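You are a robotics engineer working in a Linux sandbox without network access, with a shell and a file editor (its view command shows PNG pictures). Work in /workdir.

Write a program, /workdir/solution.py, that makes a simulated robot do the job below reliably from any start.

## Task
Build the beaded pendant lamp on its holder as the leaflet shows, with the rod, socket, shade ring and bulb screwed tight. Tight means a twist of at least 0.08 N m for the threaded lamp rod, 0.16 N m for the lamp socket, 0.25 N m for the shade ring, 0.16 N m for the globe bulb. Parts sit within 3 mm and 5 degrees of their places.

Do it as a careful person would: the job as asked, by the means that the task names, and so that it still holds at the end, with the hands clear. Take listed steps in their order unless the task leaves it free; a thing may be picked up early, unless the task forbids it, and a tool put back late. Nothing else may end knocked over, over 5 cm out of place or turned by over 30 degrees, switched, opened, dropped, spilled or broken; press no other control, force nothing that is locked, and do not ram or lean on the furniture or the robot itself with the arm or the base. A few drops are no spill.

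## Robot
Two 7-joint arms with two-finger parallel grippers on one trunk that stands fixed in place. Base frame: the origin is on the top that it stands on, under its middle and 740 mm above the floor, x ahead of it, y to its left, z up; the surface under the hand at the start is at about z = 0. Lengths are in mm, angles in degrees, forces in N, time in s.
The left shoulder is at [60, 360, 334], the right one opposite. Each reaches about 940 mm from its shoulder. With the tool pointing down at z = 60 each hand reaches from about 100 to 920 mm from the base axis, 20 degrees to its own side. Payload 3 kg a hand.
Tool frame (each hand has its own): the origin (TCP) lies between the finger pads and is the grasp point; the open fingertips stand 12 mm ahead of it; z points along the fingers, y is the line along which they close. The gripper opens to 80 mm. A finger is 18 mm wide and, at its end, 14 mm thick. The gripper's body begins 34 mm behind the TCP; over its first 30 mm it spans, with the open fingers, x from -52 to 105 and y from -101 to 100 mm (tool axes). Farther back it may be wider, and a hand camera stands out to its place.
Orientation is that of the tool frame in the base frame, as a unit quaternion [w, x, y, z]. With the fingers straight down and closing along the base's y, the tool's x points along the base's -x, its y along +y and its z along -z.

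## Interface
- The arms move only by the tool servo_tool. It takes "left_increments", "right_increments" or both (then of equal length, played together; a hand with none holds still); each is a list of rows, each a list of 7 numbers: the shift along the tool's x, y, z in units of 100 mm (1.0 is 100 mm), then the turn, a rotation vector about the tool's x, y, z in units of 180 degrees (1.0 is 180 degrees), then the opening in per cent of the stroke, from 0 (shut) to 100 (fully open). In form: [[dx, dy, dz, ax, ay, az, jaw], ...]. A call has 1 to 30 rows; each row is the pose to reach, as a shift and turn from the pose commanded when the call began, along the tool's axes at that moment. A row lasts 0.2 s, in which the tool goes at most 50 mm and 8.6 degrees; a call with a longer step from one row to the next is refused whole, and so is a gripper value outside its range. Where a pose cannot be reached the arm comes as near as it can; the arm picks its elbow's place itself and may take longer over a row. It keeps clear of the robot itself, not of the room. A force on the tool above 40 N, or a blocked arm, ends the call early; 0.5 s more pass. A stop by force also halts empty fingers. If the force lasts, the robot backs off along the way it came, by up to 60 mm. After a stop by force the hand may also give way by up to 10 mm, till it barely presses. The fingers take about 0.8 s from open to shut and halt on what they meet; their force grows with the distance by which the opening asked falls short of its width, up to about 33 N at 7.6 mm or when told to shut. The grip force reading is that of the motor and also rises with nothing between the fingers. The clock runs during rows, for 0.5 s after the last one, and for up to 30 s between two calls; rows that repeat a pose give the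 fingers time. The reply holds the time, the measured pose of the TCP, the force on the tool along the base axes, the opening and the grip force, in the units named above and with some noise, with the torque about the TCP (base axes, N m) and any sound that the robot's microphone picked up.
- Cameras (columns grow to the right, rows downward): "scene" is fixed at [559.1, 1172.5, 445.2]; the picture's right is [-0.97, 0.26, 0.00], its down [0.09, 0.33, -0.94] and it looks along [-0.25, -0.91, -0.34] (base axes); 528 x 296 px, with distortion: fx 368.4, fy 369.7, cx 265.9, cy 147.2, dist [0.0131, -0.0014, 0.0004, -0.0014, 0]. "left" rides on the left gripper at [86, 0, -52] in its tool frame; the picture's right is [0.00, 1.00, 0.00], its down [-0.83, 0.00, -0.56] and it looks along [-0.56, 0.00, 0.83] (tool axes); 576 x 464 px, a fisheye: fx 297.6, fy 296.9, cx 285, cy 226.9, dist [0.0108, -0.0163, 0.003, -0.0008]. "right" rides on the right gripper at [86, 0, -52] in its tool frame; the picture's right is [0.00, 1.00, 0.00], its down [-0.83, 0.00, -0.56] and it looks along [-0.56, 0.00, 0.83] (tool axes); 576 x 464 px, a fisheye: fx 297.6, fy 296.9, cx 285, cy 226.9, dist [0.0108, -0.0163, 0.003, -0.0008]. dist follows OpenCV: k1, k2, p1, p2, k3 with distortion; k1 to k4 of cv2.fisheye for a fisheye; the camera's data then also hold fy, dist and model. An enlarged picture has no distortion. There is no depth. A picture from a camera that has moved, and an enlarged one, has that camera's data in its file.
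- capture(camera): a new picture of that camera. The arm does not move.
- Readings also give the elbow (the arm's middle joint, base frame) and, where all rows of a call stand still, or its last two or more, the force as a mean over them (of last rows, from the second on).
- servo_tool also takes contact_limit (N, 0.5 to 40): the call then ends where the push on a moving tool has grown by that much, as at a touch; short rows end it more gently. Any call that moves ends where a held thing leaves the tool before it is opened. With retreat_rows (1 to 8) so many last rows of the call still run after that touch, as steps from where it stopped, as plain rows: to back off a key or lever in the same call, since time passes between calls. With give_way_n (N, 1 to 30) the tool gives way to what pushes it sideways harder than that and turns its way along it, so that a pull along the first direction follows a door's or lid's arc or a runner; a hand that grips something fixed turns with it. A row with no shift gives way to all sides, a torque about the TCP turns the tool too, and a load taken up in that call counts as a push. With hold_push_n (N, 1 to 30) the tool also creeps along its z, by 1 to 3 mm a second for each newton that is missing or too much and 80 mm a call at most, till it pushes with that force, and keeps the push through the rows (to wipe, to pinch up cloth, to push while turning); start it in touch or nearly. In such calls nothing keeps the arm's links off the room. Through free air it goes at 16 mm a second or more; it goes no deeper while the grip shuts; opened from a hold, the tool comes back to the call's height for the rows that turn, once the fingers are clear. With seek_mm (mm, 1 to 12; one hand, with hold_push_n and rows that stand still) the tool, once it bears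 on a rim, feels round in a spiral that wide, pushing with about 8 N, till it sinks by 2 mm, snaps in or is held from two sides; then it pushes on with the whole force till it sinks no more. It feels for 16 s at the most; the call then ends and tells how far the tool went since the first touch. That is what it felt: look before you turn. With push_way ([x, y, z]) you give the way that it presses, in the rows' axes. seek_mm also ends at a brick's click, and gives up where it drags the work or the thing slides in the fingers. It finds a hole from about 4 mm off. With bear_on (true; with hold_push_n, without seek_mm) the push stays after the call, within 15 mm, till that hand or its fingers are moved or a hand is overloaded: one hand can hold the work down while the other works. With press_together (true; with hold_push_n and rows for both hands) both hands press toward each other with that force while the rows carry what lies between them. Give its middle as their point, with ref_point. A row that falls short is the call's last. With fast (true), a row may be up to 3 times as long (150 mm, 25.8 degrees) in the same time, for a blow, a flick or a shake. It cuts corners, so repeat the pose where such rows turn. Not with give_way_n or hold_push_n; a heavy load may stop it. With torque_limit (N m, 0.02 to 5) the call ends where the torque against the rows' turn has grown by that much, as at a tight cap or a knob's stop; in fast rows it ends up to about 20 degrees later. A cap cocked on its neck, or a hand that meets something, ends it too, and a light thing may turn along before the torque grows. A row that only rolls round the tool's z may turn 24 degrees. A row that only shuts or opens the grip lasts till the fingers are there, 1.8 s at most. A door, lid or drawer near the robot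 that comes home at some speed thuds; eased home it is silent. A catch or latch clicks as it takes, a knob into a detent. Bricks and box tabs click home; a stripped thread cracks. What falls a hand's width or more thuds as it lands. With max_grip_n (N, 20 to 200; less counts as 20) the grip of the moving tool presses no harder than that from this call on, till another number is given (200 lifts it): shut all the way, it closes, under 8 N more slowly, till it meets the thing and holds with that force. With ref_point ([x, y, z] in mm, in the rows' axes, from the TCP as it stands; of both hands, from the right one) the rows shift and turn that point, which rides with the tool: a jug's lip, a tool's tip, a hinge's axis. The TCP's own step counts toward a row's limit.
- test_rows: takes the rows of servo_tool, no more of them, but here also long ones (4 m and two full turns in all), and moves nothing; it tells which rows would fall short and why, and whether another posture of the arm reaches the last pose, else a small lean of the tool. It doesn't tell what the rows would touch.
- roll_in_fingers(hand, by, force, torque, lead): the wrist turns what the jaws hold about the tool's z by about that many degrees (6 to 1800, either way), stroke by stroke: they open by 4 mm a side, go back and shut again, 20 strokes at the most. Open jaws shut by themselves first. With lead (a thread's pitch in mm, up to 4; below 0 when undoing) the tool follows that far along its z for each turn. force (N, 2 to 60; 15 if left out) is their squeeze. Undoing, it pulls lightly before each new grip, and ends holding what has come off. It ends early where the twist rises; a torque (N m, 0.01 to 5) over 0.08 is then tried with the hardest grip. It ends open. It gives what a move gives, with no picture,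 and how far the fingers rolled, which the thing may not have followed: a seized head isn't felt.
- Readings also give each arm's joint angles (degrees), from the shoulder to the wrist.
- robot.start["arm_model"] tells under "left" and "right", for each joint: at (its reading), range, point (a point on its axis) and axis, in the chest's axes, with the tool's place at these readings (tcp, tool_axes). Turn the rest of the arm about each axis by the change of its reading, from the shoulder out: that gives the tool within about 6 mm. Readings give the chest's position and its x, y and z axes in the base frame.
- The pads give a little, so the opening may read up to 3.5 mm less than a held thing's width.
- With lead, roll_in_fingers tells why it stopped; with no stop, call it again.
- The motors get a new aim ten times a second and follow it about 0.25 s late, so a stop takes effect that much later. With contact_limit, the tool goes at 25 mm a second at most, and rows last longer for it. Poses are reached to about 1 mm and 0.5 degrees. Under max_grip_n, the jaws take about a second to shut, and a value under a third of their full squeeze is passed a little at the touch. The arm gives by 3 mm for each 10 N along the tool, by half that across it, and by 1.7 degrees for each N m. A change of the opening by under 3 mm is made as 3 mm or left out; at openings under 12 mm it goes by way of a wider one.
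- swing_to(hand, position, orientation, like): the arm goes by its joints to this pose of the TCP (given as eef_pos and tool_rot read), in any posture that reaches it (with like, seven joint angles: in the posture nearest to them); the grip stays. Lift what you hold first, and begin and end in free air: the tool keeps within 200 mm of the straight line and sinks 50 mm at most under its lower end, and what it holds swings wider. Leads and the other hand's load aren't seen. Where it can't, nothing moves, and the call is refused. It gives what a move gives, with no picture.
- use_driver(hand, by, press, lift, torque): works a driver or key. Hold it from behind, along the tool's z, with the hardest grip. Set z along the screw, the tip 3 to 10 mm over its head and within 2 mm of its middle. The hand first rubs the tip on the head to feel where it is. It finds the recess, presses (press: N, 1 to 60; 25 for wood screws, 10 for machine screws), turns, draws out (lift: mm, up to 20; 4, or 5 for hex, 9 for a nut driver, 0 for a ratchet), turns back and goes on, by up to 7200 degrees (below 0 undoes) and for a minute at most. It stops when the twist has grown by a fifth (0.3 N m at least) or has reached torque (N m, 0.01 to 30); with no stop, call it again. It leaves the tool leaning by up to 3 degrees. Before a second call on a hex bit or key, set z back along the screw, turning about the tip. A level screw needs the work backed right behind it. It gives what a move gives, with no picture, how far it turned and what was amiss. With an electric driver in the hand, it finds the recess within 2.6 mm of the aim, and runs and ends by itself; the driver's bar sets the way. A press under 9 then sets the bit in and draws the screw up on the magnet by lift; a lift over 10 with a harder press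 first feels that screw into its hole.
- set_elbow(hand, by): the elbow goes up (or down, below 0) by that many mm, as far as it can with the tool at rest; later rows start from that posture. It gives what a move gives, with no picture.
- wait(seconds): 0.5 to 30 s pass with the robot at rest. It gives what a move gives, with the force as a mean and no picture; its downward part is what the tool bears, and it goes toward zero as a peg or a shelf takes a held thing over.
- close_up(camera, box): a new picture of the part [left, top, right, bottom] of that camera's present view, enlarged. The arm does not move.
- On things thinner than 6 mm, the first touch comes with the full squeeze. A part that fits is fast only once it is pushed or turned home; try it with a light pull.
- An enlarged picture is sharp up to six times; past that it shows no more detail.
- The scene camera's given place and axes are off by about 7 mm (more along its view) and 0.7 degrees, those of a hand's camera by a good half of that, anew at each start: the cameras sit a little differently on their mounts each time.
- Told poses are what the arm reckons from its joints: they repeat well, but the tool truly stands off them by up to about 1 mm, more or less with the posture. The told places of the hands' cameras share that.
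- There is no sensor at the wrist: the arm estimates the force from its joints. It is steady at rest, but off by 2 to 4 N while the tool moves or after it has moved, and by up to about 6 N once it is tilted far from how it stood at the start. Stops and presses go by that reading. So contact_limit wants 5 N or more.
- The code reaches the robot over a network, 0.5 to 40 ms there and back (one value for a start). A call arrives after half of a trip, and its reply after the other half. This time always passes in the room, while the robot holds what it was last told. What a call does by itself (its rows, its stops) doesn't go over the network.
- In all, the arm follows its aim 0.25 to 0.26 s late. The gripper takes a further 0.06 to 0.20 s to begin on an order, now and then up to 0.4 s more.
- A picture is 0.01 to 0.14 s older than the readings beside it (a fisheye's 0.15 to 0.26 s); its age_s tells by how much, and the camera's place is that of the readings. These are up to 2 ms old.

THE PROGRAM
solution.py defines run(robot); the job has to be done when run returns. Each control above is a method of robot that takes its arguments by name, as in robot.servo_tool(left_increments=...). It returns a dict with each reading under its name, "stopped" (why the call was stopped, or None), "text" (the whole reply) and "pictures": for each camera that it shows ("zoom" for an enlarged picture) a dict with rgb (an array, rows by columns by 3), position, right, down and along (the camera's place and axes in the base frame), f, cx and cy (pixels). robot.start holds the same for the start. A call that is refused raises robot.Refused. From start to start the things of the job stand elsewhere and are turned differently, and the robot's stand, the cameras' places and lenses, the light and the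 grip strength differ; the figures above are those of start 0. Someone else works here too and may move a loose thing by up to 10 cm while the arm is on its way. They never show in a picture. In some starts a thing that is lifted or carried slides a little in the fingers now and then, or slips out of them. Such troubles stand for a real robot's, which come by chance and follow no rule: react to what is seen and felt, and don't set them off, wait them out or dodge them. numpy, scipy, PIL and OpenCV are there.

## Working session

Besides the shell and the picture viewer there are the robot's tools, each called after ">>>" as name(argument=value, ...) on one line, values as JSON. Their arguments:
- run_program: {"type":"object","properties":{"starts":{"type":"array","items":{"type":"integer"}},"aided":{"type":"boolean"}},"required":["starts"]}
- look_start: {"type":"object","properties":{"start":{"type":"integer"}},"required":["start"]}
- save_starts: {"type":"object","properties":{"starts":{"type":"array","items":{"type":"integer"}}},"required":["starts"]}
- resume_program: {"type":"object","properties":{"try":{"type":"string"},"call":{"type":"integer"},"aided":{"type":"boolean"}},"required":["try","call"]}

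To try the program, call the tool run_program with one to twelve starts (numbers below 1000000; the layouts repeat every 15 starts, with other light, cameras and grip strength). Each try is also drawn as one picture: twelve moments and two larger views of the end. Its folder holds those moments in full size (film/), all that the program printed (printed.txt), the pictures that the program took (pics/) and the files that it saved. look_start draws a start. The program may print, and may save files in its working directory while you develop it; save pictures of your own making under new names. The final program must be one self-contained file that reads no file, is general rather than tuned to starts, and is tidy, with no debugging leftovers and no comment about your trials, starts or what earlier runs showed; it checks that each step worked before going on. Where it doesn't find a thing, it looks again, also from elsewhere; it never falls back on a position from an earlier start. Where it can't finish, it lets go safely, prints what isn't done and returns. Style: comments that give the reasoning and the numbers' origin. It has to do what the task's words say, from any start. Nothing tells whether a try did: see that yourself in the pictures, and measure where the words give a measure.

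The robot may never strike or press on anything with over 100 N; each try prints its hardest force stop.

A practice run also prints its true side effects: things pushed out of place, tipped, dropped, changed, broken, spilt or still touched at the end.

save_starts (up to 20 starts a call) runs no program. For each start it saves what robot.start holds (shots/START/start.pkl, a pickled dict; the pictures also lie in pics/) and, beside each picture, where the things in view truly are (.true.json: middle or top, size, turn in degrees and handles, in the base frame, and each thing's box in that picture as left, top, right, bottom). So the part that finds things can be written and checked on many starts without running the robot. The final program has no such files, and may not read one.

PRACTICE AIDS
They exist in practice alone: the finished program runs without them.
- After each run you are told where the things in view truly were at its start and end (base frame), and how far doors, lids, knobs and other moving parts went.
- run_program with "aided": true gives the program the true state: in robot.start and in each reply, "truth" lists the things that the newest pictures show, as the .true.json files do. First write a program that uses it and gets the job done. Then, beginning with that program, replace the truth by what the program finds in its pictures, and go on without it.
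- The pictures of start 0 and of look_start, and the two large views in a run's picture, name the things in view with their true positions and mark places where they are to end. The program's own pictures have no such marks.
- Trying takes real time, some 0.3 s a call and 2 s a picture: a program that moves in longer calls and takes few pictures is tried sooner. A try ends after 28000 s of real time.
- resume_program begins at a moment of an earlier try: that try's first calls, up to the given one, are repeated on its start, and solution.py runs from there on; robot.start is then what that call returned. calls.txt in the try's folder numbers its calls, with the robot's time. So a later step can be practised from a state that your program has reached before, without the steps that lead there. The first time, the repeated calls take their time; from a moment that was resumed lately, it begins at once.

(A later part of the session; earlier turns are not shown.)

```bash
cd /workdir && sed -n 1,240p src/60_job.py
```

```text
# ---------------------------------------------------------------- the job

# How the tool may lean against a part's axis, about its closing line. Small leans help near an
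# arm's foot; large ones take a part that lies on its side, and stand it up over the lamp; the
# last two take one that is upside down. The rod has those at which the camera sees its lower end.
LEANS = (0, -15, 20, 40, 47, -8, -30, -45, 60, -60, 75, -75, 85, -85, 150, -150)
ROD_LEANS = (0, -15, 20, 40, 47, -8, -30, 75, 85)
ANYHOW = 200    # in place of a lean: any grip that serves to carry a fallen part into the open


def in_tool(pose, place, axes):
    return Pose((pose.foot - place) @ axes, pose.axis @ axes)


def in_base(hold, place, axes):
    return Pose(place + axes @ hold.foot, axes @ hold.axis)


def upright(axis):
    """The tool's axes, all the way round, in which a direction given in them points up."""
    return turn(UP, YAWS) @ turn_onto(DOWN @ axis, UP) @ DOWN


def headroom(axes):
    """How high the TCP must be for the fingertips (12 mm ahead, 18 mm wide) to clear a level
    by 1.5 mm, and for the corner of the gripper's body to clear it by 3.5 mm."""
    return np.abs(axes[:, 2]) @ [9, 0, 12] + 1.5, axes[:, 2] @ [54, 0, 35] + 3.5


def gape(part, lean):
    """How wide the jaws open to take a part."""
    return min(80, 2 * part.size + 12) if lean == ANYHOW and part not in (ROD, BULB) else part.width + 16


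def grips(thing, lean, heading):
    """The tool's places and axes for taking a thing from above with level jaws. Those round a standing
    part count from the heading, so that some lie along the board's edges."""
    part, (foot, axis) = thing.part, thing.pose
    x, y, _ = axis if abs(axis[2]) < 0.999 else heading
    yaws, along = YAWS + np.degrees(np.arctan2(y, x)), [part.grip]
    if lean != ANYHOW:
        axes = turn_onto(UP, axis) @ pointing_down(yaws, lean)
        axes = axes[(np.abs(axes[:, 2, 1]) < 0.16) & (axes[:, 2, 2] < -0.4)]
    else:       # the rod crosswise near its middle, the bulb by its globe, the others across any line
        axes = np.concatenate([pointing_down(yaws, pitch) for pitch in (0, 25, 45, 58, -25)])
        axes = axes[(np.abs(axes[:, :, 1] @ axis) < {ROD: 0.1, BULB: 0.7}.get(part, 2)) & (axis[2] < 0.99)]
        along = {ROD: range(45, 150, 13), BULB: along}.get(part, [part.height / 2])
    places = np.concatenate([foot + axis * height - axes[:, :, 1] * part.wall for height in along])
    axes = np.tile(axes, (len(along), 1, 1))
    tips, body = headroom(axes)
    raised = np.maximum(max(part.level(thing.pose), 0) + np.maximum(tips, body) - places[:, 2], 0)
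    holds = raised < tips - 2.5         # the tips still reach under the place of the grip
    return (places + raised[:, None] * UP)[holds], axes[holds]


class Builder:
    """Puts the lamp together, part by part."""

    def __init__(self, robot):
        self.rng, readings = np.random.default_rng(0), dict(robot.start)
        self.hands = left, right = [Hand(robot, readings, side, self.rng) for side in ("left", "right")]
        left.other, right.other = right, left
        self.scene = Scene(self.hands, self.rng)
        self.hand = left                # the hand at work
        self.part = self.hold = None    # what it holds, and that part's pose in tool axes
        self.gripped = self.lean = 0    # what the jaws read on taking it, and the lean they took it with
        self.axis = {}                  # for each hand, where it has last seen the lamp's axis
        self.done = 0                   # steps finished
        # Of the step at issue: where its part was last, the ways of taking it so far, and its troubles.
        self.last_seen, self.tried, self.troubles = None, Counter(), Counter()

    def build(self):
        """Work through the steps. One is given up when the same trouble comes a fifth time."""
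        for step in STEPS:
            self.last_seen, self.tried, self.troubles = None, Counter(), Counter()
            for hand in self.hands:
                hand.leeway = 0.0
            while True:
                try:
                    self.advance(step)
                    break
                except Trouble as trouble:
                    print(f"{step.part.name}: {trouble}")
                    self.troubles[str(trouble)] += 1
                    self.back_off()
                    if max(self.troubles.values()) == 5 or self.troubles.total() == 20:
                        return
            self.done += 1

    def advance(self, step):
        """Carry a step on to its end, from wherever a trouble has left it."""
        scene = self.scene
        if scene.holder is None:
            scene.survey()
        if self.part and (self.lean == ANYHOW or self.troubles.total() % 3 == 0):       # this hold won't do
            self.set_down(self.hand)
        if not self.part and len(scene.built) == self.done and not self.has_landed(step):
            self.fetch(step)
        if self.part:
            self.put_on(step)
        if step.lead:
            self.tighten(step)

    def has_landed(self, step):
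        """Whether a part that was lost at the lamp has come down on its seat."""
        scene, last = self.scene, self.last_seen
        return (last is not None and apart(last, scene.holder) < 100 and last[2] > 100
                and step.part in scene.missing() and self.check_seat(step, step.thread) is not None)

    def fetch(self, step):
        """Get the step's part into a hand that can put it on. On the way it may have to be drawn
        out from under something, stood up or set down for the other hand."""
        for _ in range(4):
            thing = self.find(step.part)
            self.last_seen = thing.middle
            hand, lean, direct = self.plan(thing, step)
            if not hand:
                self.draw_out(thing)
                continue
            self.tried[hand, lean] += 1
            self.pick(hand, thing, lean)
            if direct:
                return
            self.set_down(hand.other)
        raise Trouble("neither hand gets it to the lamp")

    def find(self, part):
        scene = self.scene
        if part in scene.missing():     # moved or dropped parts come to rest within about 120 mm
            near, spread = (scene.holder, 400) if self.last_seen is None else (at_height(self.last_seen, 0), 120)
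            scene.search(part, near, spread, fallen=self.last_seen is not None or bool(self.troubles))
        things = [thing for thing in scene.loose if thing.part is part]
        if not things:
            raise Trouble("it is nowhere to be seen")
        return max(things, key=lambda thing: (round(abs(thing.pose.axis[2]), 1), -apart(thing.middle, scene.holder)))

    # ---- planning

    def ways_to_take(self, hand, thing, lean, sweep=0.0):
        """Ways down to a grip. Where room is short, the way is too, and the pads go 4 mm off centre."""
        scene, (places, axes) = self.scene, grips(thing, lean, self.scene.board.axes[:, 0])
        solids, work = scene.round_about(but=thing), scene.lamp() if thing in scene.built else [thing]
        solids += [] if thing in scene.built else scene.lamp()
        opening = gape(thing.part, lean)
        ways = hand.approaches(places, axes, 60, solids, work, opening, sweep=sweep)
        if not ways or ways[0].cost > 60:
            aside = 4 * np.cross(axes[:, :, 1], UP) * (not sweep and thing.part is not ROD)
            ways += hand.approaches(np.r_[places, places + aside, places - aside], np.tile(axes, (3, 1, 1)), 35,
                                    solids, work, opening, sweep=sweep)
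        return sorted(ways, key=lambda way: way.cost)

    def heights(self, step, hold):
        """The lamp's top, and how low the held part's foot is taken: to just over its seat or the
        start of its thread, or till the rod, passing between the fingers, is 8 mm short of the palm."""
        top = max([thing.pose.foot[2] + thing.part.height for thing in self.scene.built], default=BUSH.height)
        return top, max(step.seat + step.thread + 1.5, top - 26 + hold.foot @ hold.axis)

    def ways_to_lamp(self, hand, step, hold):
        """Ways to lower a held part onto the lamp, upright."""
        scene, axes, (top, low) = self.scene, upright(hold.axis), self.heights(step, hold)
        return hand.approaches(scene.holder + low * UP - axes @ hold.foot, axes, top + 25 - low, scene.round_about(),
                               scene.lamp(), step.part.width + 10, step.part.balls(hold))

    def ways_to_table(self, spot, pitch):
        """Ways to lower the held part onto a spot, as near upright as a tool pitched by no more than
        that has it. If the hand would touch down first, the part may drop the last 10 mm."""
        hand, part, hold, scene = self.hand, self.part, self.hold, self.scene
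        lean = turn_vector(turn_onto(-UP, hold.axis))
        axes = upright(turn(unit(lean), min(np.linalg.norm(lean), pitch)) @ -UP)
        pose = in_base(hold, 0 * UP, axes[0])
        depth = 0.5 - part.level(pose)
        height = max(depth, *(room[0] - spot[2] for room in headroom(axes)))
        places = spot - axes @ (at_height(part.middle(pose), -height) @ axes[0])
        work = [scene.block] if spot[2] > 0 else []
        solids = [solid for solid in scene.solids() if solid not in work]
        return hand.approaches(places, axes, 50, solids, work, self.gripped + 10, hand.load) if height < depth + 10 else []

    def plan(self, thing, step):
        """Which hand, if any, takes the thing, with what lean, and whether it gets it to the lamp.
        A way that has been tried for this step counts as worse, so that another gets its turn."""
        options = []
        for lean in (*(ROD_LEANS if thing.part is ROD else LEANS), ANYHOW):
            for hand in self.hands:
                for take in self.ways_to_take(hand, thing, lean)[:1]:
                    put = lean != ANYHOW and self.ways_to_lamp(hand, step, in_tool(thing.pose, take.place, take.axes))
                    cost = take.cost + abs(lean) / 3 + apart(take.place, hand.base) / 60 + 12 * self.tried[hand, lean]
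                    options += [(cost + put[0].cost, hand, lean, True)] if put else []
                    options.append((cost + 90, hand, lean, False))
            if options and min(option[0] for option in options) < 75:
                break
        return min(options, key=lambda option: option[0], default=(0, None, 0, False))[1:]

    # ---- taking and setting down

    def close_in(self, hand, thing, ways, opening):
        """Go over a thing, look at it again and bring the open fingers down by it. Gives its pose."""
        self.hand, part, scene = hand, thing.part, self.scene
        hand.move(opening=opening)
        way = hand.come_to(ways, scene.solids())
        if not way:
            raise Trouble(f"the {hand.side} arm finds no way to it")
        shape = Among(part, scene.built[:self.done] if thing in scene.built else [])
        spread = (8, 0.5, 1.5) if part is ROD else resting_spread(thing.pose)
        _, score, pose = sight(hand.look_at(part, thing.pose, 12), shape, thing.pose, 12, spread)
        if score < SURE - 0.1:
            scene.forget(thing, 0)
            raise Trouble("it is no longer where it was")
        turned = turn_onto(thing.pose.axis, pose.axis) if angle_between(thing.pose.axis, pose.axis) > 1.5 else np.eye(3)
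        was, now = (p.foot + p.axis * part.grip for p in (thing.pose, pose))
        place, axes = at_height(now + turned @ (way.place - was), way.place[2]), turned @ way.axes
        hand.settle(place + way.start - way.place, axes)
        if hand.move(place, step=5, contact_limit=10) and hand.place[2] > place[2] + 2.5:
            hand.move(place + way.start - way.place, step=10)
            scene.forget(thing, 170)        # a neighbour may have been moved here
            raise Trouble("the fingers met something on their way down")
        return pose

    def pick(self, hand, thing, lean):
        part = thing.part
        pose = self.close_in(hand, thing, self.ways_to_take(hand, thing, lean), gape(part, lean))
        self.scene.forget(thing, 0)
        hand.move(opening=0, dwell=2)
        if abs(hand.width - part.width) > (0.65 * part.width if lean == ANYHOW else min(4, 0.7 * part.width)):
            raise Trouble("the jaws did not shut to its width")
        self.gripped, self.lean = hand.width, lean
        hold = in_tool(pose, hand.place, hand.axes)
        hold.foot[1] += part.wall - (hold.foot + hold.axis * part.grip)[1]      # the jaws have centred it
        self.part, self.hold, hand.load = part, hold, part.balls(hold)
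        fallen = angle_between(pose.axis, UP) > 10 and lean != ANYHOW
        self.lift(60 + part.grip * fallen)      # a fallen part may swing down in the fingers
        if fallen:
            self.see_hold()

    def draw_out(self, thing):
        """Hook one fingertip into a wide opening, the hand leaning away as far as its camera clears
        the table, and draw the thing 90 mm that way. The open fingers' middles are 47 mm out."""
        scene, axes = self.scene, np.tile(pointing_down(YAWS, -26), (2, 1, 1))
        out = -unit(axes[:, :, 2] * [1, 1, 0])
```

```bash
cd /workdir && sed -n 241,480p src/60_job.py; cat dev/dbg.py; cat dev/e36.py; cat dev/lg.sh
```

```text
        places = (thing.pose.foot + 3 * out + 10 * UP - 12 * axes[:, :, 2]
                  + np.repeat([49, -49], len(YAWS))[:, None] * axes[:, :, 1])
        others = scene.lamp() + scene.round_about(but=thing)
        ends = thing.middle + np.multiply.outer([45, 90], out)
        free = np.min([solid.distance(ends) for solid in others], (0, 1)) > thing.part.radius + 5
        for hand in self.hands if thing.part in (RING, CUP) else ():
            ways = hand.approaches(places[free], axes[free], -50 * axes[free, :, 2], others, [thing], 80)
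            if ways:
                self.close_in(hand, thing, ways, 80)
                hand.move(hand.aim - 90 * unit(hand.aim_axes[:, 2] * [1, 1, 0]), step=5, contact_limit=10)
                scene.forget(thing, 0)
                self.last_seen = hand.place
                self.lift(60)
                return
        for hand in self.hands:     # the next try goes closer by things, where the fingers feel their way
            hand.leeway += 2.5
        raise Trouble("neither hand reaches it")

    def lift(self, by):
        """Straight up by that much, or as far as the arm gets."""
        hand = self.hand
        for rise in (by, by * 0.6, by * 0.3):
            if hand.reaches(hand.aim + rise * UP):
                hand.move(hand.aim + rise * UP, step=15)
                return

    def holds(self):
        return self.part is not None and self.hand.width > self.gripped - min(5, 0.7 * self.gripped)

    def let_go(self):
        self.hand.move(opening=self.gripped + 10, dwell=3)
        self.part, self.hand.load = None, NO_BALLS

    def back_off(self):
        """After trouble: note a part as lost if it is, and get the hand out of the way."""
        hand = self.hand
        if not self.holds():
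            if self.part:
                self.last_seen = hand.place
            self.part, hand.load = None, NO_BALLS
            hand.move(opening=max(hand.width + 10, hand.opening), dwell=3)
        try:
            self.lift(60)
        except Trouble:
            self.back_off()

    def set_down(self, taker):
        """Stand the held part in its hole, or on a free spot where the taker gets at it. Where the
        table is in a leaning hand's way, the hand leans less, and the part is left to settle."""
        hand, part, scene = self.hand, self.part, self.scene
        tries = [([scene.holes[part].foot], 180)] if part in scene.holes else []
        tries += [(scene.free_spots(part), pitch) for pitch in (75, 60, 45, 30, 15, 0)]
        for spots, pitch in tries[-1:] if self.lean == ANYHOW else tries:
            options = []
            for spot in spots:
                put = self.ways_to_table(spot, pitch)
                take = put and self.ways_to_take(taker, Thing(part, Pose(spot, UP)), 0)
                options += [(put[0].cost + (take[0].cost if take else 200), put, spot)] if put else []
                if put and options[-1][0] < 50:
                    break
            _, put, spot = min(options, key=lambda option: option[0], default=(0, [], None))
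            way = hand.come_to(put, scene.solids())
            if way:
                break
        else:
            raise Trouble("there is no place to set it down")
        place, axes, stands = way.place, way.axes, angle_between(way.axes @ self.hold.axis, UP) < 1
        if stands:
            self.see_hold()
            place, axes = self.tool_for(spot, axes)
            place[2] = max(place[2], way.place[2] - 2)
        hand.settle(place + 25 * UP, axes)
        hand.move(place, step=3, contact_limit=6)
        self.let_go()
        self.last_seen = spot
        scene.loose += [Thing(part, Pose(spot, UP))] if stands else []
        self.lift(60)

    def see_hold(self):
        """Measure how the part lies in the fingers, where it may have slid, or swung about the closing line."""
        hand, part = self.hand, self.part
        pose = in_base(self.hold, hand.place, hand.axes)
        view = hand.look_at(part, pose, 8)
        if not self.holds():
            raise Trouble("it has left the fingers")
        best = sight(view, part, pose, 6, (3, 3, 2))
        if best.score < 0.55 or self.troubles:
            swings = turn(hand.axes[:, 1], np.arange(-90, 90, min(10, 400 / part.grip)))     # 7 mm at its foot
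            poses = [Pose(hand.place + swing @ (pose.foot - hand.place), swing @ pose.axis) for swing in swings]
            swung = sightings(view, part, poses, 8, (3, 3, 5))[0]
            if swung.merit > best.merit + 0.15 * abs(best.merit) + 5:
                best = swung
        if best.score < 0.35:
            raise Trouble("it isn't clear how it lies in the fingers")
        found = best.pose
        if part is ROD:     # its far end needs a close-up of its own
            top, spread = found.foot + found.axis * part.grip, (3, 1, 0.3)
            view = hand.look_at(Nut.SHAFT, found, 5)
            nut = max(map(Nut, range(0, 60, 4)), key=lambda nut: shifted(view, nut, found, 5, spread).score)
            _, score, end = sight(view, nut, found, 5, spread)
            if score > SURE:
                found = Pose(end.foot, unit(top - end.foot))
        self.hold = in_tool(found, hand.place, hand.axes)
        hand.load = part.balls(self.hold)

    def tool_for(self, foot, axes):
        """The tool's pose, near those axes, that has the held part upright with its foot there.
        A tilt under 1.5 degrees of a short part is within what the camera can tell."""
        axis = axes @ self.hold.axis
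        if angle_between(axis, UP) > 12:        # the way there has to be planned anew
            raise Trouble("it has swung in the fingers")
        if self.part is ROD or angle_between(axis, UP) > 1.5:
            axes = turn_onto(axis, UP) @ axes
        return foot - axes @ self.hold.foot, axes

    # ---- on the lamp

    def see_lamp(self):
        """Where the lamp's axis is by this arm's reckoning. The hand steps aside till its camera is
        right over the lamp, so that an error in height does not count."""
        hand, built = self.hand, self.scene.built
        seats = {thing.part: thing.pose.foot[2] for thing in built}
        shape, seat = (SOCKET, seats[SOCKET]) if SOCKET in seats else (TIP, seats[ROD]) if built else (BUSH, 0)
        pose = Pose(self.axis.get(hand, self.scene.holder) + seat * UP, UP)
        aside = at_height(pose.foot - hand.aim - hand.aim_axes @ LENS, 0)
        aside *= max(1, (self.part.radius + 25) / np.linalg.norm(aside))
        space = hand.space(self.scene.solids())
        for share in (1, 0.7, 0.4):
            place = hand.aim + share * aside
            posture, ok = hand.linkage.solve(hand.joints, place, hand.aim_axes)
            if ok[0] and space.gap(posture)[0] > 3 and hand.reaches(place):
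                hand.move(place)
                break
        view = hand.enlarge(hand.look(), pose.foot + ROD.height * UP, 20) if shape is TIP else hand.look_at(shape, pose, 6)
        _, score, found = sight(view, shape, pose, 4, (3, 0.5, 0.1))
        self.axis[hand] = at_height(found.foot if score > SURE else pose.foot, 0)
        return self.axis[hand]

    def put_on(self, step):
        """Bring the held part over the lamp, lower it on and let it go."""
        hand, part, scene = self.hand, step.part, self.scene
        way = hand.come_to(self.ways_to_lamp(hand, step, self.hold), scene.solids())
        if not way:
            raise Trouble(f"the {hand.side} arm finds no way to the lamp")
        axis = self.see_lamp()
        hand.settle(way.start, way.axes)
        self.see_hold()
        top, low = self.heights(step, self.hold)
        hand.settle(*self.tool_for(axis + (top + 8) * UP, way.axes))
        hand.move(hand.aim - (top + 8 - low) * UP, step=2.5, contact_limit=7)

        def short():
            return in_base(self.hold, hand.place, hand.axes).foot[2] > low + 2.5

        if short() and part is not ROD:     # the rod would only swing in the fingers
            hand.move(hold_push_n=8, seek_mm=5, push_way=(-UP @ hand.axes).tolist())
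        if short() or not self.holds():
            raise Trouble("it does not go on")
        self.let_go()
        self.last_seen = hand.place
        hand.move(at_height(hand.aim, max(top, hand.aim[2] + 15) + 45), step=15)
        if self.check_seat(step, step.thread) is None:
            raise Trouble("it is not on its seat")

    def check_seat(self, step, above):
        """Look for the step's part about so many mm above its seat, and note it as built or not.
        Gives how far above it is, or None. If the view from here leaves doubt, a camera goes round."""
        scene, part = self.scene, step.part
        del scene.built[self.done:]
        pose = Pose(self.axis.get(self.hand, scene.holder) + (step.seat + above) * UP, UP)
        thing, hand = Thing(part, pose), self.hand
        for yaws in (None, YAWS[:18], YAWS[18:]):
            if yaws is not None:        # from 50 degrees up, a camera still sees the shade's floor
                eyes = thing.middle + 230 * slanted(yaws, 40)
                hand = scene.look_from(eyes, thing.middle, YAWS[::3], scene.solids() + [thing])
            if hand:
                _, score, found = sight(hand.look_at(part, pose, 8), Among(part, scene.built), pose, 5, (1, 3, 0.5))
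                if score > SURE and found.foot[2] < step.seat + step.thread + 4:
                    scene.built.append(thing)
                    return found.foot[2] - step.seat
        return None

    def tighten(self, step):
        """Take the newest part along its axis and screw it down till the twist has risen."""
        thing = self.scene.built[-1]
        for sweep in (85, 50, 30):
            choice = [(hand, self.ways_to_take(hand, thing, 0, sweep)) for hand in self.hands]
            choice = [(hand, ways) for hand, ways in choice if ways]
            if choice:
                break
        else:
            raise Trouble("neither hand has room to turn it")
        hand, ways = min(choice, key=lambda pair: pair[1][0].cost - 10 * (pair[0] is self.hand) + 12 * self.tried[pair[0]])
        self.tried[hand] += 1
        self.close_in(hand, thing, ways, gape(step.part, 0))
        expected, rolled = 360 * step.thread / step.lead, 0
        for _ in range(30):
            # Past the thread's end the pads are slipping, so the twist asked for comes down.
            torque = step.torque * (1 if rolled < 1.2 * expected else 0.75)
            stopped = hand.order("roll_in_fingers", hand=hand.side, by=1800, force=20, torque=torque, lead=step.lead)
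            more = abs(hand.readings["fingers rolled"])
            rolled += more
            if stopped and (more < 30 or rolled > 0.85 * expected) or rolled > 1.5 * expected + 1000:
                break
        hand.take_stock()
        hand.opening = hand.width
        self.lift(60)
        above = self.check_seat(step, 0)
        if above is None or above > 0.6 * step.thread or "twist" not in stopped:
            self.check_seat(step, step.thread if above is None else above)
            raise Trouble(f"it is not screwed tight ({stopped or 'the twist has not risen'})")

    def finish(self):
        """Let go of what is still held, if need be right below where it is, and take the hand clear."""
        for release in (lambda: self.set_down(self.hand), self.lower):
            try:
                if self.holds():
                    release()
            except Trouble as trouble:
                print(trouble)
        self.back_off()

    def lower(self):
        """Straight down till something bears the held part, and let it go."""
        self.hand.move(at_height(self.hand.aim, 10), contact_limit=6)
        self.let_go()


def run(robot):
    builder = Builder(robot)
    builder.build()
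    builder.finish()
    left = [step.part.name for step in STEPS[builder.done:]]
    print("Not done: " + ", ".join(left) if left else "The lamp is built.")


# ---- development log (not part of the final program)
import time, pickle
np.set_printoptions(precision=1, suppress=True, linewidth=220)
_log=open('log.txt','w'); _S={'calls':0,'clock':0,'truth':[]}
def LOG(*a): print(f"[{_S['calls']} {_S['clock']:.0f}s]",*a,file=_log,flush=True)
def _gaps(side,q):
    h=_S.get(side)
    return h and (h.space([]).clearances(np.array([h.joints if q is None else q]))[0].round(),h.joints.round(),h.other.joints.round())
_HI=Hand.__init__
def _hi(s,*a): _HI(s,*a); _S[s.side]=s
Hand.__init__=_hi
class _Robot:
    def __init__(s,r): s._r=r; s.start=r.start; s.Refused=r.Refused
    def __getattr__(s,n):
        def call(**k):
            try: r=getattr(s._r,n)(**k)
            except s._r.Refused as e:
                LOG('refused',n,str(e)[:30],k.get('hand'),np.round(k.get('like',0)),_gaps(k.get('hand'),k.get('like'))); raise
            _S['calls']+=1; _S['clock']=r.get('clock',_S['clock'])
            for p in (r.get('pictures') or {}).values(): p['call']=_S['calls']
            if r.get('truth') and n=='capture': _S['truth']=r['truth']
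            heard=[l for l in r['text'].split('\n') if 'heard' in l]
            if n=='test_rows' and 'every row is in reach' not in r['text']: LOG('test_rows',r['text'][r['text'].find('('):][:70].replace('\n',' '),_gaps(r['text'].split()[0],None))
            if r.get('stopped') or heard or n=='roll_in_fingers' or 'seek_mm' in k:
                side=k.get('hand') or ('left' if 'left_increments' in k else 'right')
                LOG('  ',n,side,r.get(side+'_eef_pos'),'w',r.get(side+'_gripper_width'),'F',r.get(side+'_wrist_force'),(r.get('stopped') or '')[:110],heard or '',r.get('fingers rolled',''),r.get('strokes',''))
            return r
        return call
_V=View.__init__
def _vi(s,p,*a): _V(s,p,*a); s.call=p.get('call'); s.mount=a[0]
View.__init__=_vi
_sights=[]; _sight=sight
def sight(view,shape,pose,reach,spread):
    g=_sight(view,shape,pose,reach,spread); _,s,p=g; n=getattr(getattr(shape,'shape',shape),'name',None) or {id(BUSH):'bush',id(TIP):'tip'}.get(id(shape),'nut')
    import sys; who=sys._getframe(1).f_code.co_name
    _sights.append(dict(call=view.call,who=who,name=n,guess=tuple(pose),pose=tuple(p),score=s,reach=reach,spread=spread,mount=view.mount))
    if who!='recognise':
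        t=min(_S['truth'],key=lambda t:np.linalg.norm(t['centre']-(p.foot+p.axis*shape.height/2)),default=None)
        LOG('   sight',who,n,f'pic {view.call} {s:.2f}',p.foot,'d',p.foot-pose.foot,f'tilt {angle_between(p.axis,UP):.1f}',(t['name'],t['centre'],t.get('tilt')) if t else '')
    return g
_cal=calibrate
def calibrate(*a):
    r=_cal(*a); LOG('calibrate',len(a[0]),f'{r[0]:.2f}',r[1],f'{r[2]:.1f}',r[3][:3],np.round(r[3][3:],2).tolist()); return r
_bp=best_place
def best_place(*a):
    r=_bp(*a); LOG('best_place',f'{r[0]:.2f}',r[1:]); return r
def _wrap(c,n,f):
    o=getattr(c,n)
    def w(s,*a,**k):
        r=o(s,*a,**k); f(s,r,*a,**k); return r
    setattr(c,n,w)
def _G(g): return f'm{g.merit:.0f} s{g.score:.2f} {g.pose.foot} {np.round(g.pose.axis,2).tolist()}'
_wrap(Scene,'suspects',lambda s,r,h,v,p,*a: LOG('  suspects',p.name,'pic',v.call,[(x.view.call,round(x.merit),_G(x.guesses[0])) for x in r[:3]]))
_wrap(Scene,'confirm',lambda s,r,p,x: LOG('  confirm',p.name,r and (r.middle,round(angle_between(r.pose.axis,UP))),[(t['centre'],t.get('tilt')) for t in _S['truth'] if apart(t['centre'],x.middle)<30]))
_wrap(Scene,'note',lambda s,r,p,g,*a: LOG('   note',p.name,_G(g),bool(r)))
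_wrap(Scene,'look_from',lambda s,r,e,t,*a: LOG('look_from',t,r and (r.side,r.place)))
_wrap(Hand,'come_to',lambda s,r,ways,*a: LOG(' come_to',s.side,r and (round(r.cost),r.place,r.there.round(),'off',round(np.abs(s.joints-r.above).max())),'' if not ways or r is ways[0] else 'NOT FIRST'))
_wrap(Hand,'travel',lambda s,r,*a: r or LOG('  travel failed',s.side,s.joints,a[0]))
_print=print
def print(*a,**k):
    _print(*a,**k)
    if 'file' not in k: LOG('PRINT',*a)
_run=run
def run(robot):
    t0=time.time(); c0=time.process_time()
    try: _run(_Robot(robot))
    finally:
        pickle.dump(_sights,open('sights.pkl','wb')); _print(f"clock {_S['clock']:.0f} calls {_S['calls']} real {time.time()-t0:.0f} cpu {time.process_time()-c0:.0f}")
if 'Builder' in globals():
    _wrap(Builder,'plan',lambda s,r,t,*a: LOG('PLAN',t.part.name,t.pose.foot,r[0] and r[0].side,r[1:]))
    _wrap(Builder,'see_hold',lambda s,r: LOG('  hold',s.hold.foot,np.round(s.hold.axis,3).tolist(),'w',s.hand.width))
    _lg=Builder.let_go
    def _lg2(s): LOG('  let go at',in_base(s.hold,s.hand.place,s.hand.axes).foot); _lg(s)
    Builder.let_go=_lg2

def drop(b,mode,rng):
    h=b.hand; R=h.aim_axes; wide=min(100,(h.width+7)/.8); rows=[]
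    if mode=='A':
        k=rng.integers(1,4)
        rows=[[*(R.T@(15*i*UP)/100).tolist(),0,0,0,0 if i<k else wide] for i in range(1,6)]
    else:
        h.move(h.aim+(60 if mode=='B' else 45)*UP,step=15)
        if mode=='C':
            for a in (45,-30,30):
                ax=h.aim_axes@turn([0,1,0],a)
                if h.reaches(h.aim,ax) and h.space(b.scene.solids()).gap(h.linkage.solve(h.joints,h.aim,ax)[0])[0]>0: h.move(axes=ax); break
            rows=[[0,0,0,0,0,0,wide]]*3
        else:
            way=unit(at_height(b.scene.holder-h.aim,0))*.8+UP; k=rng.integers(1,3); tw=rng.normal(0,2,3)
            n=3 if apart(b.scene.holder,h.aim)>200 else 1
            rows=[[*(h.aim_axes.T@(30*(min(i,n)*way+max(i-n,0)*UP))/100).tolist(),*(tw*i/180).tolist(),0 if i<k else wide] for i in range(1,4)]
    try: h.order('servo_tool',**{h.side+'_increments':rows})
    except Trouble: pass
    h.take_stock(); h.opening=wide*.8; b.part=None; h.load=NO_BALLS

MODES={ROD:'B',COLLAR:'C',LARGE:'BC',MEDIUM:'BC',SMALL:'BC',CUP:'C',SOCKET:'B',BULB:'B',RING:'C',SHADE:'B',CANOPY:'B'}
_lift=Builder.lift; _dropped=set()
def _l(b,by):
    import sys
    if sys._getframe(1).f_code.co_name=='pick' and b.done not in _dropped and b.part in MODES:
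        _dropped.add(b.done); rng=np.random.default_rng(int(abs(b.hand.place[0]*100))); mode=rng.choice(list(MODES[b.part]))
        drop(b,mode,rng); b.last_seen=b.hand.place; raise Trouble('forced '+mode)
    _lift(b,by)
Builder.lift=_l
#!/bin/sh
# condensed log: lg.sh RUNDIR [from-pattern]
awk -v pat="${2:-PLAN}" '$0~pat{f=1} f' $1/log.txt | awk '{ if ($3=="refused") {n++} else { if(n) printf("(%d refused) ",n); n=0; print } }' | sed 's/array//g; s/  */ /g' | cut -c1-${W:-210}
```

```bash
cd /workdir; ls runs | tail -8; W=190 dev/lg.sh runs/042_start14 | grep -n "PLAN\|PRINT\|confirm" | sed -n 1,75p
```

```text
040_start12
040_start14
041_start1
041_start10
042_start12
042_start14
042_start6
042_start7
1:[98 84s] PLAN rod [ 399. -314.4 14. ] left (0, True)
4:[113 109s] PRINT rod: forced B
11:[139 119s] confirm rod None []
26:[175 325s] confirm rod None [([326.0, -389.0, 6.0], 91)]
27:[175 325s] confirm rod None []
36:[201 431s] confirm rod None []
39:[207 442s] confirm rod None []
64:[267 660s] confirm rod None []
65:[267 660s] confirm rod None []
71:[292 761s] confirm rod None []
75:[298 770s] confirm rod None []
87:[321 845s] confirm rod (([ 322.5, -389. , 7.5]), 90) [([326.0, -389.0, 6.0], 91)]
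88:[321 845s] PLAN rod [ 327.3 -292.2 8.1] right (75, True)
100:[360 897s] PRINT rod: it does not go on
114:[402 932s] PRINT rod: it is not on its seat
132:[446 950s] confirm rod None [([283.0, -62.0, 23.0], 92)]
133:[446 950s] confirm rod None []
143:[475 1132s] confirm rod None []
147:[483 1142s] confirm rod (([281.1, -59.4, 22.5]), 92) [([283.0, -62.0, 23.0], 92)]
148:[483 1142s] PLAN rod [310.9 32.8 26.5] left (75, True)
167:[540 1358s] PLAN canopy [409.7 457.2 0.3] left (0, True)
170:[554 1377s] PRINT canopy: forced B
175:[565 1387s] PLAN canopy [401.9 411.5 0.3] left (0, True)
178:[572 1396s] PRINT canopy: it is no longer where it was
183:[582 1404s] PLAN canopy [381.3 338. -0.1] right (0, True)
193:[620 1450s] PLAN collar [241.2 124.8 0.1] right (0, True)
196:[635 1467s] PRINT collar: forced C
202:[647 1476s] PLAN collar [237.7 120.1 0. ] right (-15, True)
212:[683 1519s] PLAN large bead [282. 323.8 -0.3] right (0, True)
216:[695 1535s] PRINT large bead: forced B
227:[716 1550s] confirm large bead (([344.7, 409.9, 21. ]), 0) [([345.0, 411.0, 21.0], 0)]
228:[716 1550s] PLAN large bead [344.7 409.9 0. ] right (-15, True)
238:[750 1588s] PLAN collar [128.8 93.8 0. ] right (0, True)
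241:[766 1605s] PRINT collar: forced C
250:[797 1628s] confirm collar None [([76.0, 86.0, 12.0], 90)]
254:[803 1632s] confirm collar None []
262:[830 1652s] confirm collar None []
266:[836 1657s] confirm collar (([77.5, 85.8, 18.3]), 89) [([76.0, 86.0, 12.0], 90)]
267:[836 1657s] PLAN collar [175.4 257.2 0.1] right (-15, True)
276:[884 1722s] PLAN medium bead [181.3 476.6 -0.3] left (40, True)
280:[901 1762s] PRINT medium bead: forced B
293:[923 1776s] confirm medium bead (([210.3, 323. , 17.5]), 0) [([210.0, 321.0, 18.0], 0)]
294:[923 1776s] PLAN medium bead [210.3 323. 0. ] right (-15, True)
303:[958 1819s] PLAN collar [83.5 86.7 18.2] right (200, False)
306:[974 1852s] PRINT collar: forced C
318:[1023 1899s] confirm collar None []
332:[1068 1928s] confirm collar None []
336:[1074 1934s] confirm collar None []
344:[1097 1940s] confirm collar None []
352:[1127 1966s] confirm collar None []
353:[1127 1966s] confirm collar None []
360:[1159 2006s] confirm collar None []
361:[1159 2006s] confirm collar None []
371:[1210 2052s] confirm collar None []
385:[1254 2080s] confirm collar None []
391:[1280 2099s] confirm collar None []
394:[1286 2104s] confirm collar None []
402:[1303 2121s] confirm collar (([71.5, 80.8, 12. ]), 89) [([72.0, 80.0, 12.0], 90)]
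403:[1303 2121s] PLAN collar [76.6 77.7 12. ] right (200, False)
417:[1353 2192s] confirm collar None []
420:[1359 2195s] confirm collar None []
435:[1383 2211s] confirm collar (([376.8, 210.5, 12. ]), 90) [([377.0, 209.0, 12.0], 90)]
436:[1383 2211s] PLAN collar [374.7 216.1 12. ] left (200, False)
450:[1439 2285s] confirm collar None []
460:[1454 2295s] confirm collar (([388.2, 205.5, 12. ]), 90) [([388.0, 205.0, 12.0], 90)]
461:[1454 2295s] PLAN collar [385.1 200.4 12. ] left (200, False)
476:[1502 2366s] confirm collar (([379.5, 210.4, 12. ]), 90) [([380.0, 210.0, 12.0], 90)]
477:[1502 2366s] PLAN collar [377.5 204.7 12. ] right (200, False)
482:[1523 2409s] PRINT collar: neither hand gets it to the lamp
492:[1552 2426s] confirm collar None []
493:[1552 2426s] confirm collar None []
502:[1568 2442s] confirm collar (([380.7, 211.9, 12. ]), 90) [([380.0, 210.0, 12.0], 90)]
503:[1568 2442s] PLAN collar [382.8 206.3 12. ] right (-45, True)
516:[1615 2514s] PLAN small bead [288.3 435.3 -0.2] left (0, True)
519:[1631 2534s] PRINT small bead: forced B
```

```bash
cd /workdir && cat dev/t30.py; cat dev/t31.py; cat dev/t18.py; cat dev/ed.py; cat dev/v.py
```

```text
# offline planning for fallen parts
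exec(open('dev/t18.py').read().split("if __name__")[0])
for k in map(int,sys.argv[1:]):
    b,W=world(k); s=b.scene; out=[]; rng=np.random.default_rng(k); t0=time.time()
    for step in STEPS:
        part=step.part; th0=b.find(part); s.forget(th0,0)
        for tilt in {ROD:[91,99],COLLAR:[90],LARGE:[45,80],MEDIUM:[90],SMALL:[60],CUP:[180],SOCKET:[100,180],BULB:[76]}.get(part,[]):
            while True:
                p=at_height(th0.middle+rng.normal(0,50,3),0); a=slanted(rng.uniform(0,360),tilt); pose=Pose(p-a*part.height/2,a); pose=Pose(pose.foot-part.level(pose)*UP,a)
                bl=part.balls(pose)
                if min((x.distance(bl[:,:3])-bl[:,3]*.8).min() for x in s.solids()+s.robot)>0: break
            th=Thing(part,pose); s.loose.append(th); h,lean,direct=b.plan(th,step); txt=''
            while not h and b.hands[0].leeway<8:
                for x in b.hands: x.leeway+=2.5
                h,lean,direct=b.plan(th,step); txt+='+'
            if h and not direct:
                w=b.ways_to_take(h,th,lean)[0]; b.hand,b.part,b.hold=h,part,in_tool(pose,w.place,w.axes); h.load=part.balls(b.hold); b.gripped=part.width; s.forget(th,0)
                txt+='!'+str(next((p for p in (75,60,45,30,15,0)[5*(lean==ANYHOW):] for spot in s.free_spots(part)[:3] if b.ways_to_table(spot,p)),None)); h.load=NO_BALLS; b.part=None
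            out.append(f"{part.name[-5:]}{tilt}:{h.side[0] if h else 'NONE'+str(p[:2])}{lean}{txt}"); s.forget(th,0)
            for x in b.hands: x.leeway=0
        s.built.append(Thing(step.part,Pose(s.holder+step.seat*UP,UP))); b.done+=1
    print(k,' '.join(out),f'{time.time()-t0:.0f}s',flush=True)
exec(open('dev/t18.py').read().split("if __name__")[0])
def why(b,th,leans):
    s=b.scene; rng=np.random.default_rng(0)
    for lean in leans:
        P,A=b.grips(th,lean); line=f"  lean {lean} n{len(P)}"
        for h in b.hands if len(P) else ():
            idx=rng.integers(len(P),size=300); q,ok=h.linkage.solve(rng.uniform(h.linkage.low,h.linkage.high,(300,7)),P[idx],A[idx]); q=q[ok]
            if not len(q): line+=' unreach'; continue
            sol=s.round_about(but=th)+s.lamp(); sp=Space(h.linkage,sol,h.other.stem(),th.part.width+16,NO_BALLS,[th]); c=sp.clearances(q); i=c.min(1).argmax()
            line+=f" {h.side[0]}{c[i]}"
            if c[i,2:].min()<0:
                cs,r=h.linkage.balls(q[i],sp.extra); d=[((x.distance(cs[0])-r)[6:].min(),(x.distance(cs[0])-r)[6:].argmin()+6,getattr(getattr(x,'part',x),'name',type(x).__name__)) for x in sol+[th,Slab(0)]]
                line+=str([(int(a),int(j),n) for a,j,n in sorted(d)[:2]])
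        if len(P): print(line)
for k in map(int,sys.argv[1:]):
    b,W=world(k); s=b.scene; out=[]; rng=np.random.default_rng(k); t0=time.time()
    for step in STEPS:
        part=step.part; th0=b.find(part); s.forget(th0,0)
        for tilt in {ROD:[91,99],COLLAR:[90],LARGE:[45,80],MEDIUM:[90],SMALL:[60],CUP:[180],SOCKET:[100,180],BULB:[76]}.get(part,[]):
            while True:
                p=at_height(th0.middle+rng.normal(0,50,3),0); a=slanted(rng.uniform(0,360),tilt); pose=Pose(p-a*part.height/2,a); pose=Pose(pose.foot-part.level(pose)*UP,a)
                bl=part.balls(pose)
                if min((x.distance(bl[:,:3])-bl[:,3]*.8).min() for x in s.solids()+s.robot)>0: break
            if (k,part,tilt) in ((10,ROD,91),(10,ROD,99),(1,ROD,91),(10,LARGE,80),(10,SOCKET,100),(1,SMALL,60),(1,SOCKET,100),(1,BULB,76)):
                th=Thing(part,pose); print(k,part.name,tilt,pose.foot,np.round(a,1).tolist(),'room',s.room(th.middle*[1,1,0]).round()); why(b,th,ROD_LEANS if part is ROD else (0,-45,40,-75,75))
        s.built.append(Thing(step.part,Pose(s.holder+step.seat*UP,UP))); b.done+=1
# offline planning of all steps for the true layouts
import sys,glob,pickle,time
exec(''.join(open(f).read() for f in sorted(glob.glob('/workdir/src/*.py'))))
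np.set_printoptions(precision=0,suppress=True,linewidth=200)
SH={'threaded lamp rod':ROD,'pendant canopy':CANOPY,'brass collar':COLLAR,'large ribbed bead':LARGE,'medium ribbed bead':MEDIUM,'small ribbed bead':SMALL,'socket cup':CUP,'lamp socket':SOCKET,'drum shade':SHADE,'shade ring':RING,'globe bulb':BULB}
def setup(k):
    try: return pickle.load(open(f'tmp/world{k}.pkl','rb'))
    except FileNotFoundError: pass
    D=pickle.load(open(glob.glob(f'/workdir/runs/02[01]_start{k}/survey.pkl')[0],'rb'))
    S=pickle.load(open(f'/workdir/shots/{k}/start.pkl','rb')); L=[Linkage(S,s) for s in('left','right')]
    vs={'left':[],'right':[]}; T=[]
    for d in D:
        balls=[TRUNK]
        for a,s in zip(L,vs):
            c,r=a.balls(np.array(d['st'][s+'_joint angles']),finger_balls(80)); balls.append(np.c_[c[0],r])
        vs[d['side']].append(View(d['full'],np.zeros(6),np.concatenate(balls)))
        for t in d['truth']:
            if t['name'] in SH and not any(u['name']==t['name'] and apart(u['centre'],t['centre'])<3 for u in T): T.append(t)
    looks=[(v,materials(v,top_colour(vs[s]))) for s in vs for v in vs[s]]
    W=dict(T=T,holder=best_place(looks,HOLDER_MARKS,np.arange(0,180,2)),leaf=best_place(looks,LEAFLET_MARKS,np.arange(0,360,2)),top=table_top(looks))
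    sc,p,y,_=calibrate([v for v in vs['right'] if v.unhidden(W['holder'][1])],*W['holder'][1:]); W['holder2']=(p,y)
    pickle.dump(W,open(f'tmp/world{k}.pkl','wb')); return W
def world(k):
    W=setup(k)
    class Rb: start=pickle.load(open(f'/workdir/shots/{k}/start.pkl','rb'))
    b=Builder(Rb); s=b.scene; s.holder,yaw=W['holder2']
    s.holder=np.array([202.,244,0] if k in(0,3) else [270,-85.5,0] if k==11 else [270,14.5,0])
    s.board=Box(s.holder,turn(UP,yaw),[162,162,37]); s.top=W['top']
    _,place,ly=W['leaf']; axes=turn(UP,ly)@turn([0,1,0],LEAN); s.fixed=[Box(place+axes@[80,0,148],axes,[180,440,317])]
    s.loose=[Thing(SH[t['name']],Pose(at_height(t['centre'],SH[t['name']].stands),UP)) for t in W['T']]
    bulb,rod=(next(t.pose for t in s.loose if t.part is p) for p in(BULB,ROD)); s.holes={BULB:bulb,ROD:rod}
    x,y,_=way=unit(at_height(rod.foot-bulb.foot,0)); s.block=Box(at_height(bulb.foot,0)+24*way,turn(UP,np.degrees(np.arctan2(y,x))),[134,56,52]); s.fixed.append(s.block)
    return b,W
if __name__=='__main__':
  for k in map(int,sys.argv[1:]):
    b,W=world(k); s=b.scene; out=[]; t0=time.time()
    for step in STEPS:
        if step.part in s.missing(): out.append('?'); th=None
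        else:
            th=b.find(step.part); h,lean,direct=b.plan(th,step)
            while not h and b.hands[0].leeway<8:
                for x in b.hands: x.leeway+=2.5
                h,lean,direct=b.plan(th,step); out.append('+')
            c=b.ways_to_take(h,th,lean)[0].cost if h and b.ways_to_take(h,th,lean) else -1
            out.append(f"{step.part.name[:4]}:{h.side[0] if h else 'NONE'}{lean or ''}{'' if direct else '!'}({c:.0f})"); s.forget(th,0)
        for x in b.hands: x.leeway=0
        s.built.append(Thing(step.part,Pose(s.holder+step.seat*UP,UP))); b.done+=1
        if step.lead: out[-1]+='['+','.join(f'{w[0].cost:.0f}' if w else '-' for w in (b.ways_to_take(h,s.built[-1],0,85) for h in b.hands))+']'
    print(k,f"{W['holder'][0]:.2f} {W['leaf'][0]:.2f}",' '.join(out),f'{time.time()-t0:.0f}s',flush=True)
def sub(f,*pairs):
    s=open(f).read()
    for a,b in pairs:
        assert s.count(a)==1,(f,a,s.count(a)); s=s.replace(a,b)
    open(f,'w').write(s)
def between(f,a,b,new):
    s=open(f).read(); i=s.index(a); j=s.index(b,i) if b else len(s); open(f,'w').write(s[:i]+new+s[j:])
import pickle,glob,sys,time
exec(''.join(open(f).read() for f in sorted(glob.glob('/workdir/src/[1234]*.py'))))
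np.set_printoptions(precision=2,suppress=True,linewidth=200)
def draw(v,outline,im=None,col=(0,0,255)):
    im=np.ascontiguousarray((255*(v.rgb[...,::-1]/255.)**0.75).astype(np.uint8)) if im is None else im
    for p in v.trace(*outline)[1]: cv2.circle(im,tuple((p*8).astype(int).tolist()),8,col,-1,cv2.LINE_AA,3)
    return im
def mosaic(ims,cols,w,f='tmp/a.png'):
    ims=[cv2.resize(i,(w,w*i.shape[0]//i.shape[1]),interpolation=cv2.INTER_AREA) for i in ims]; h=max(i.shape[0] for i in ims); ims=[np.pad(i,((0,h-i.shape[0]),(0,0),(0,0))) for i in ims]
    while len(ims)%cols: ims.append(ims[0]*0)
    cv2.imwrite(f,np.vstack([np.hstack(ims[i:i+cols]) for i in range(0,len(ims),cols)]))
def tool(d):
    st=d['st']; return np.array(st[d['side']+'_eef_pos']),Rotation.from_quat(np.roll(st[d['side']+'_tool_rot'],-1)).as_matrix()
SHAPES={'threaded lamp rod':ROD,'pendant canopy':CANOPY,'brass collar':COLLAR,'large ribbed bead':LARGE,'medium ribbed bead':MEDIUM,'small ribbed bead':SMALL,'socket cup':CUP,'lamp socket':SOCKET,'drum shade':SHADE,'shade ring':RING,'globe bulb':BULB}
def survey(k): return pickle.load(open(glob.glob(f'/workdir/runs/02[01]_start{k}/survey.pkl')[0],'rb'))
_S={}
def robot_balls(k,st):
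    if k not in _S: S=pickle.load(open(f'/workdir/shots/{k%15}/start.pkl','rb')); _S[k]=[Linkage(S,s) for s in('left','right')]
    out=[TRUNK]
    for a,s in zip(_S[k],('left','right')):
        c,r=a.balls(np.array(st[s+'_joint angles']),finger_balls(st[s+'_gripper_width'])); out.append(np.c_[c[0],r])
    return np.concatenate(out)
import json
def pic(run,n,mount=None):
    calls=[int(l.split()[0]) for l in open(f'/workdir/runs/{run}/calls.txt') if l.split()[-1] in('capture','close_up')]; f=sorted(glob.glob(f'/workdir/runs/{run}/pics/*.png'),key=lambda f:int(f.split('/')[-1].split('_')[0]))[3:][calls.index(n)]; j=json.load(open(f[:-4]+'.json')); j['rgb']=cv2.imread(f)[...,::-1].copy()
    if mount is None: mount=next((s['mount'] for s in sights(run) if s['call']==n),np.zeros(6))
    return View(j,mount)
def sights(run): return pickle.load(open(f'/workdir/runs/{run}/sights.pkl','rb'))
NAMES={p.name:p for p in SHAPES.values()}; NAMES.update(bush=BUSH,tip=TIP)
def bright(v): return np.ascontiguousarray((255*(v.rgb[...,::-1]/255.)**0.75).astype(np.uint8))
```

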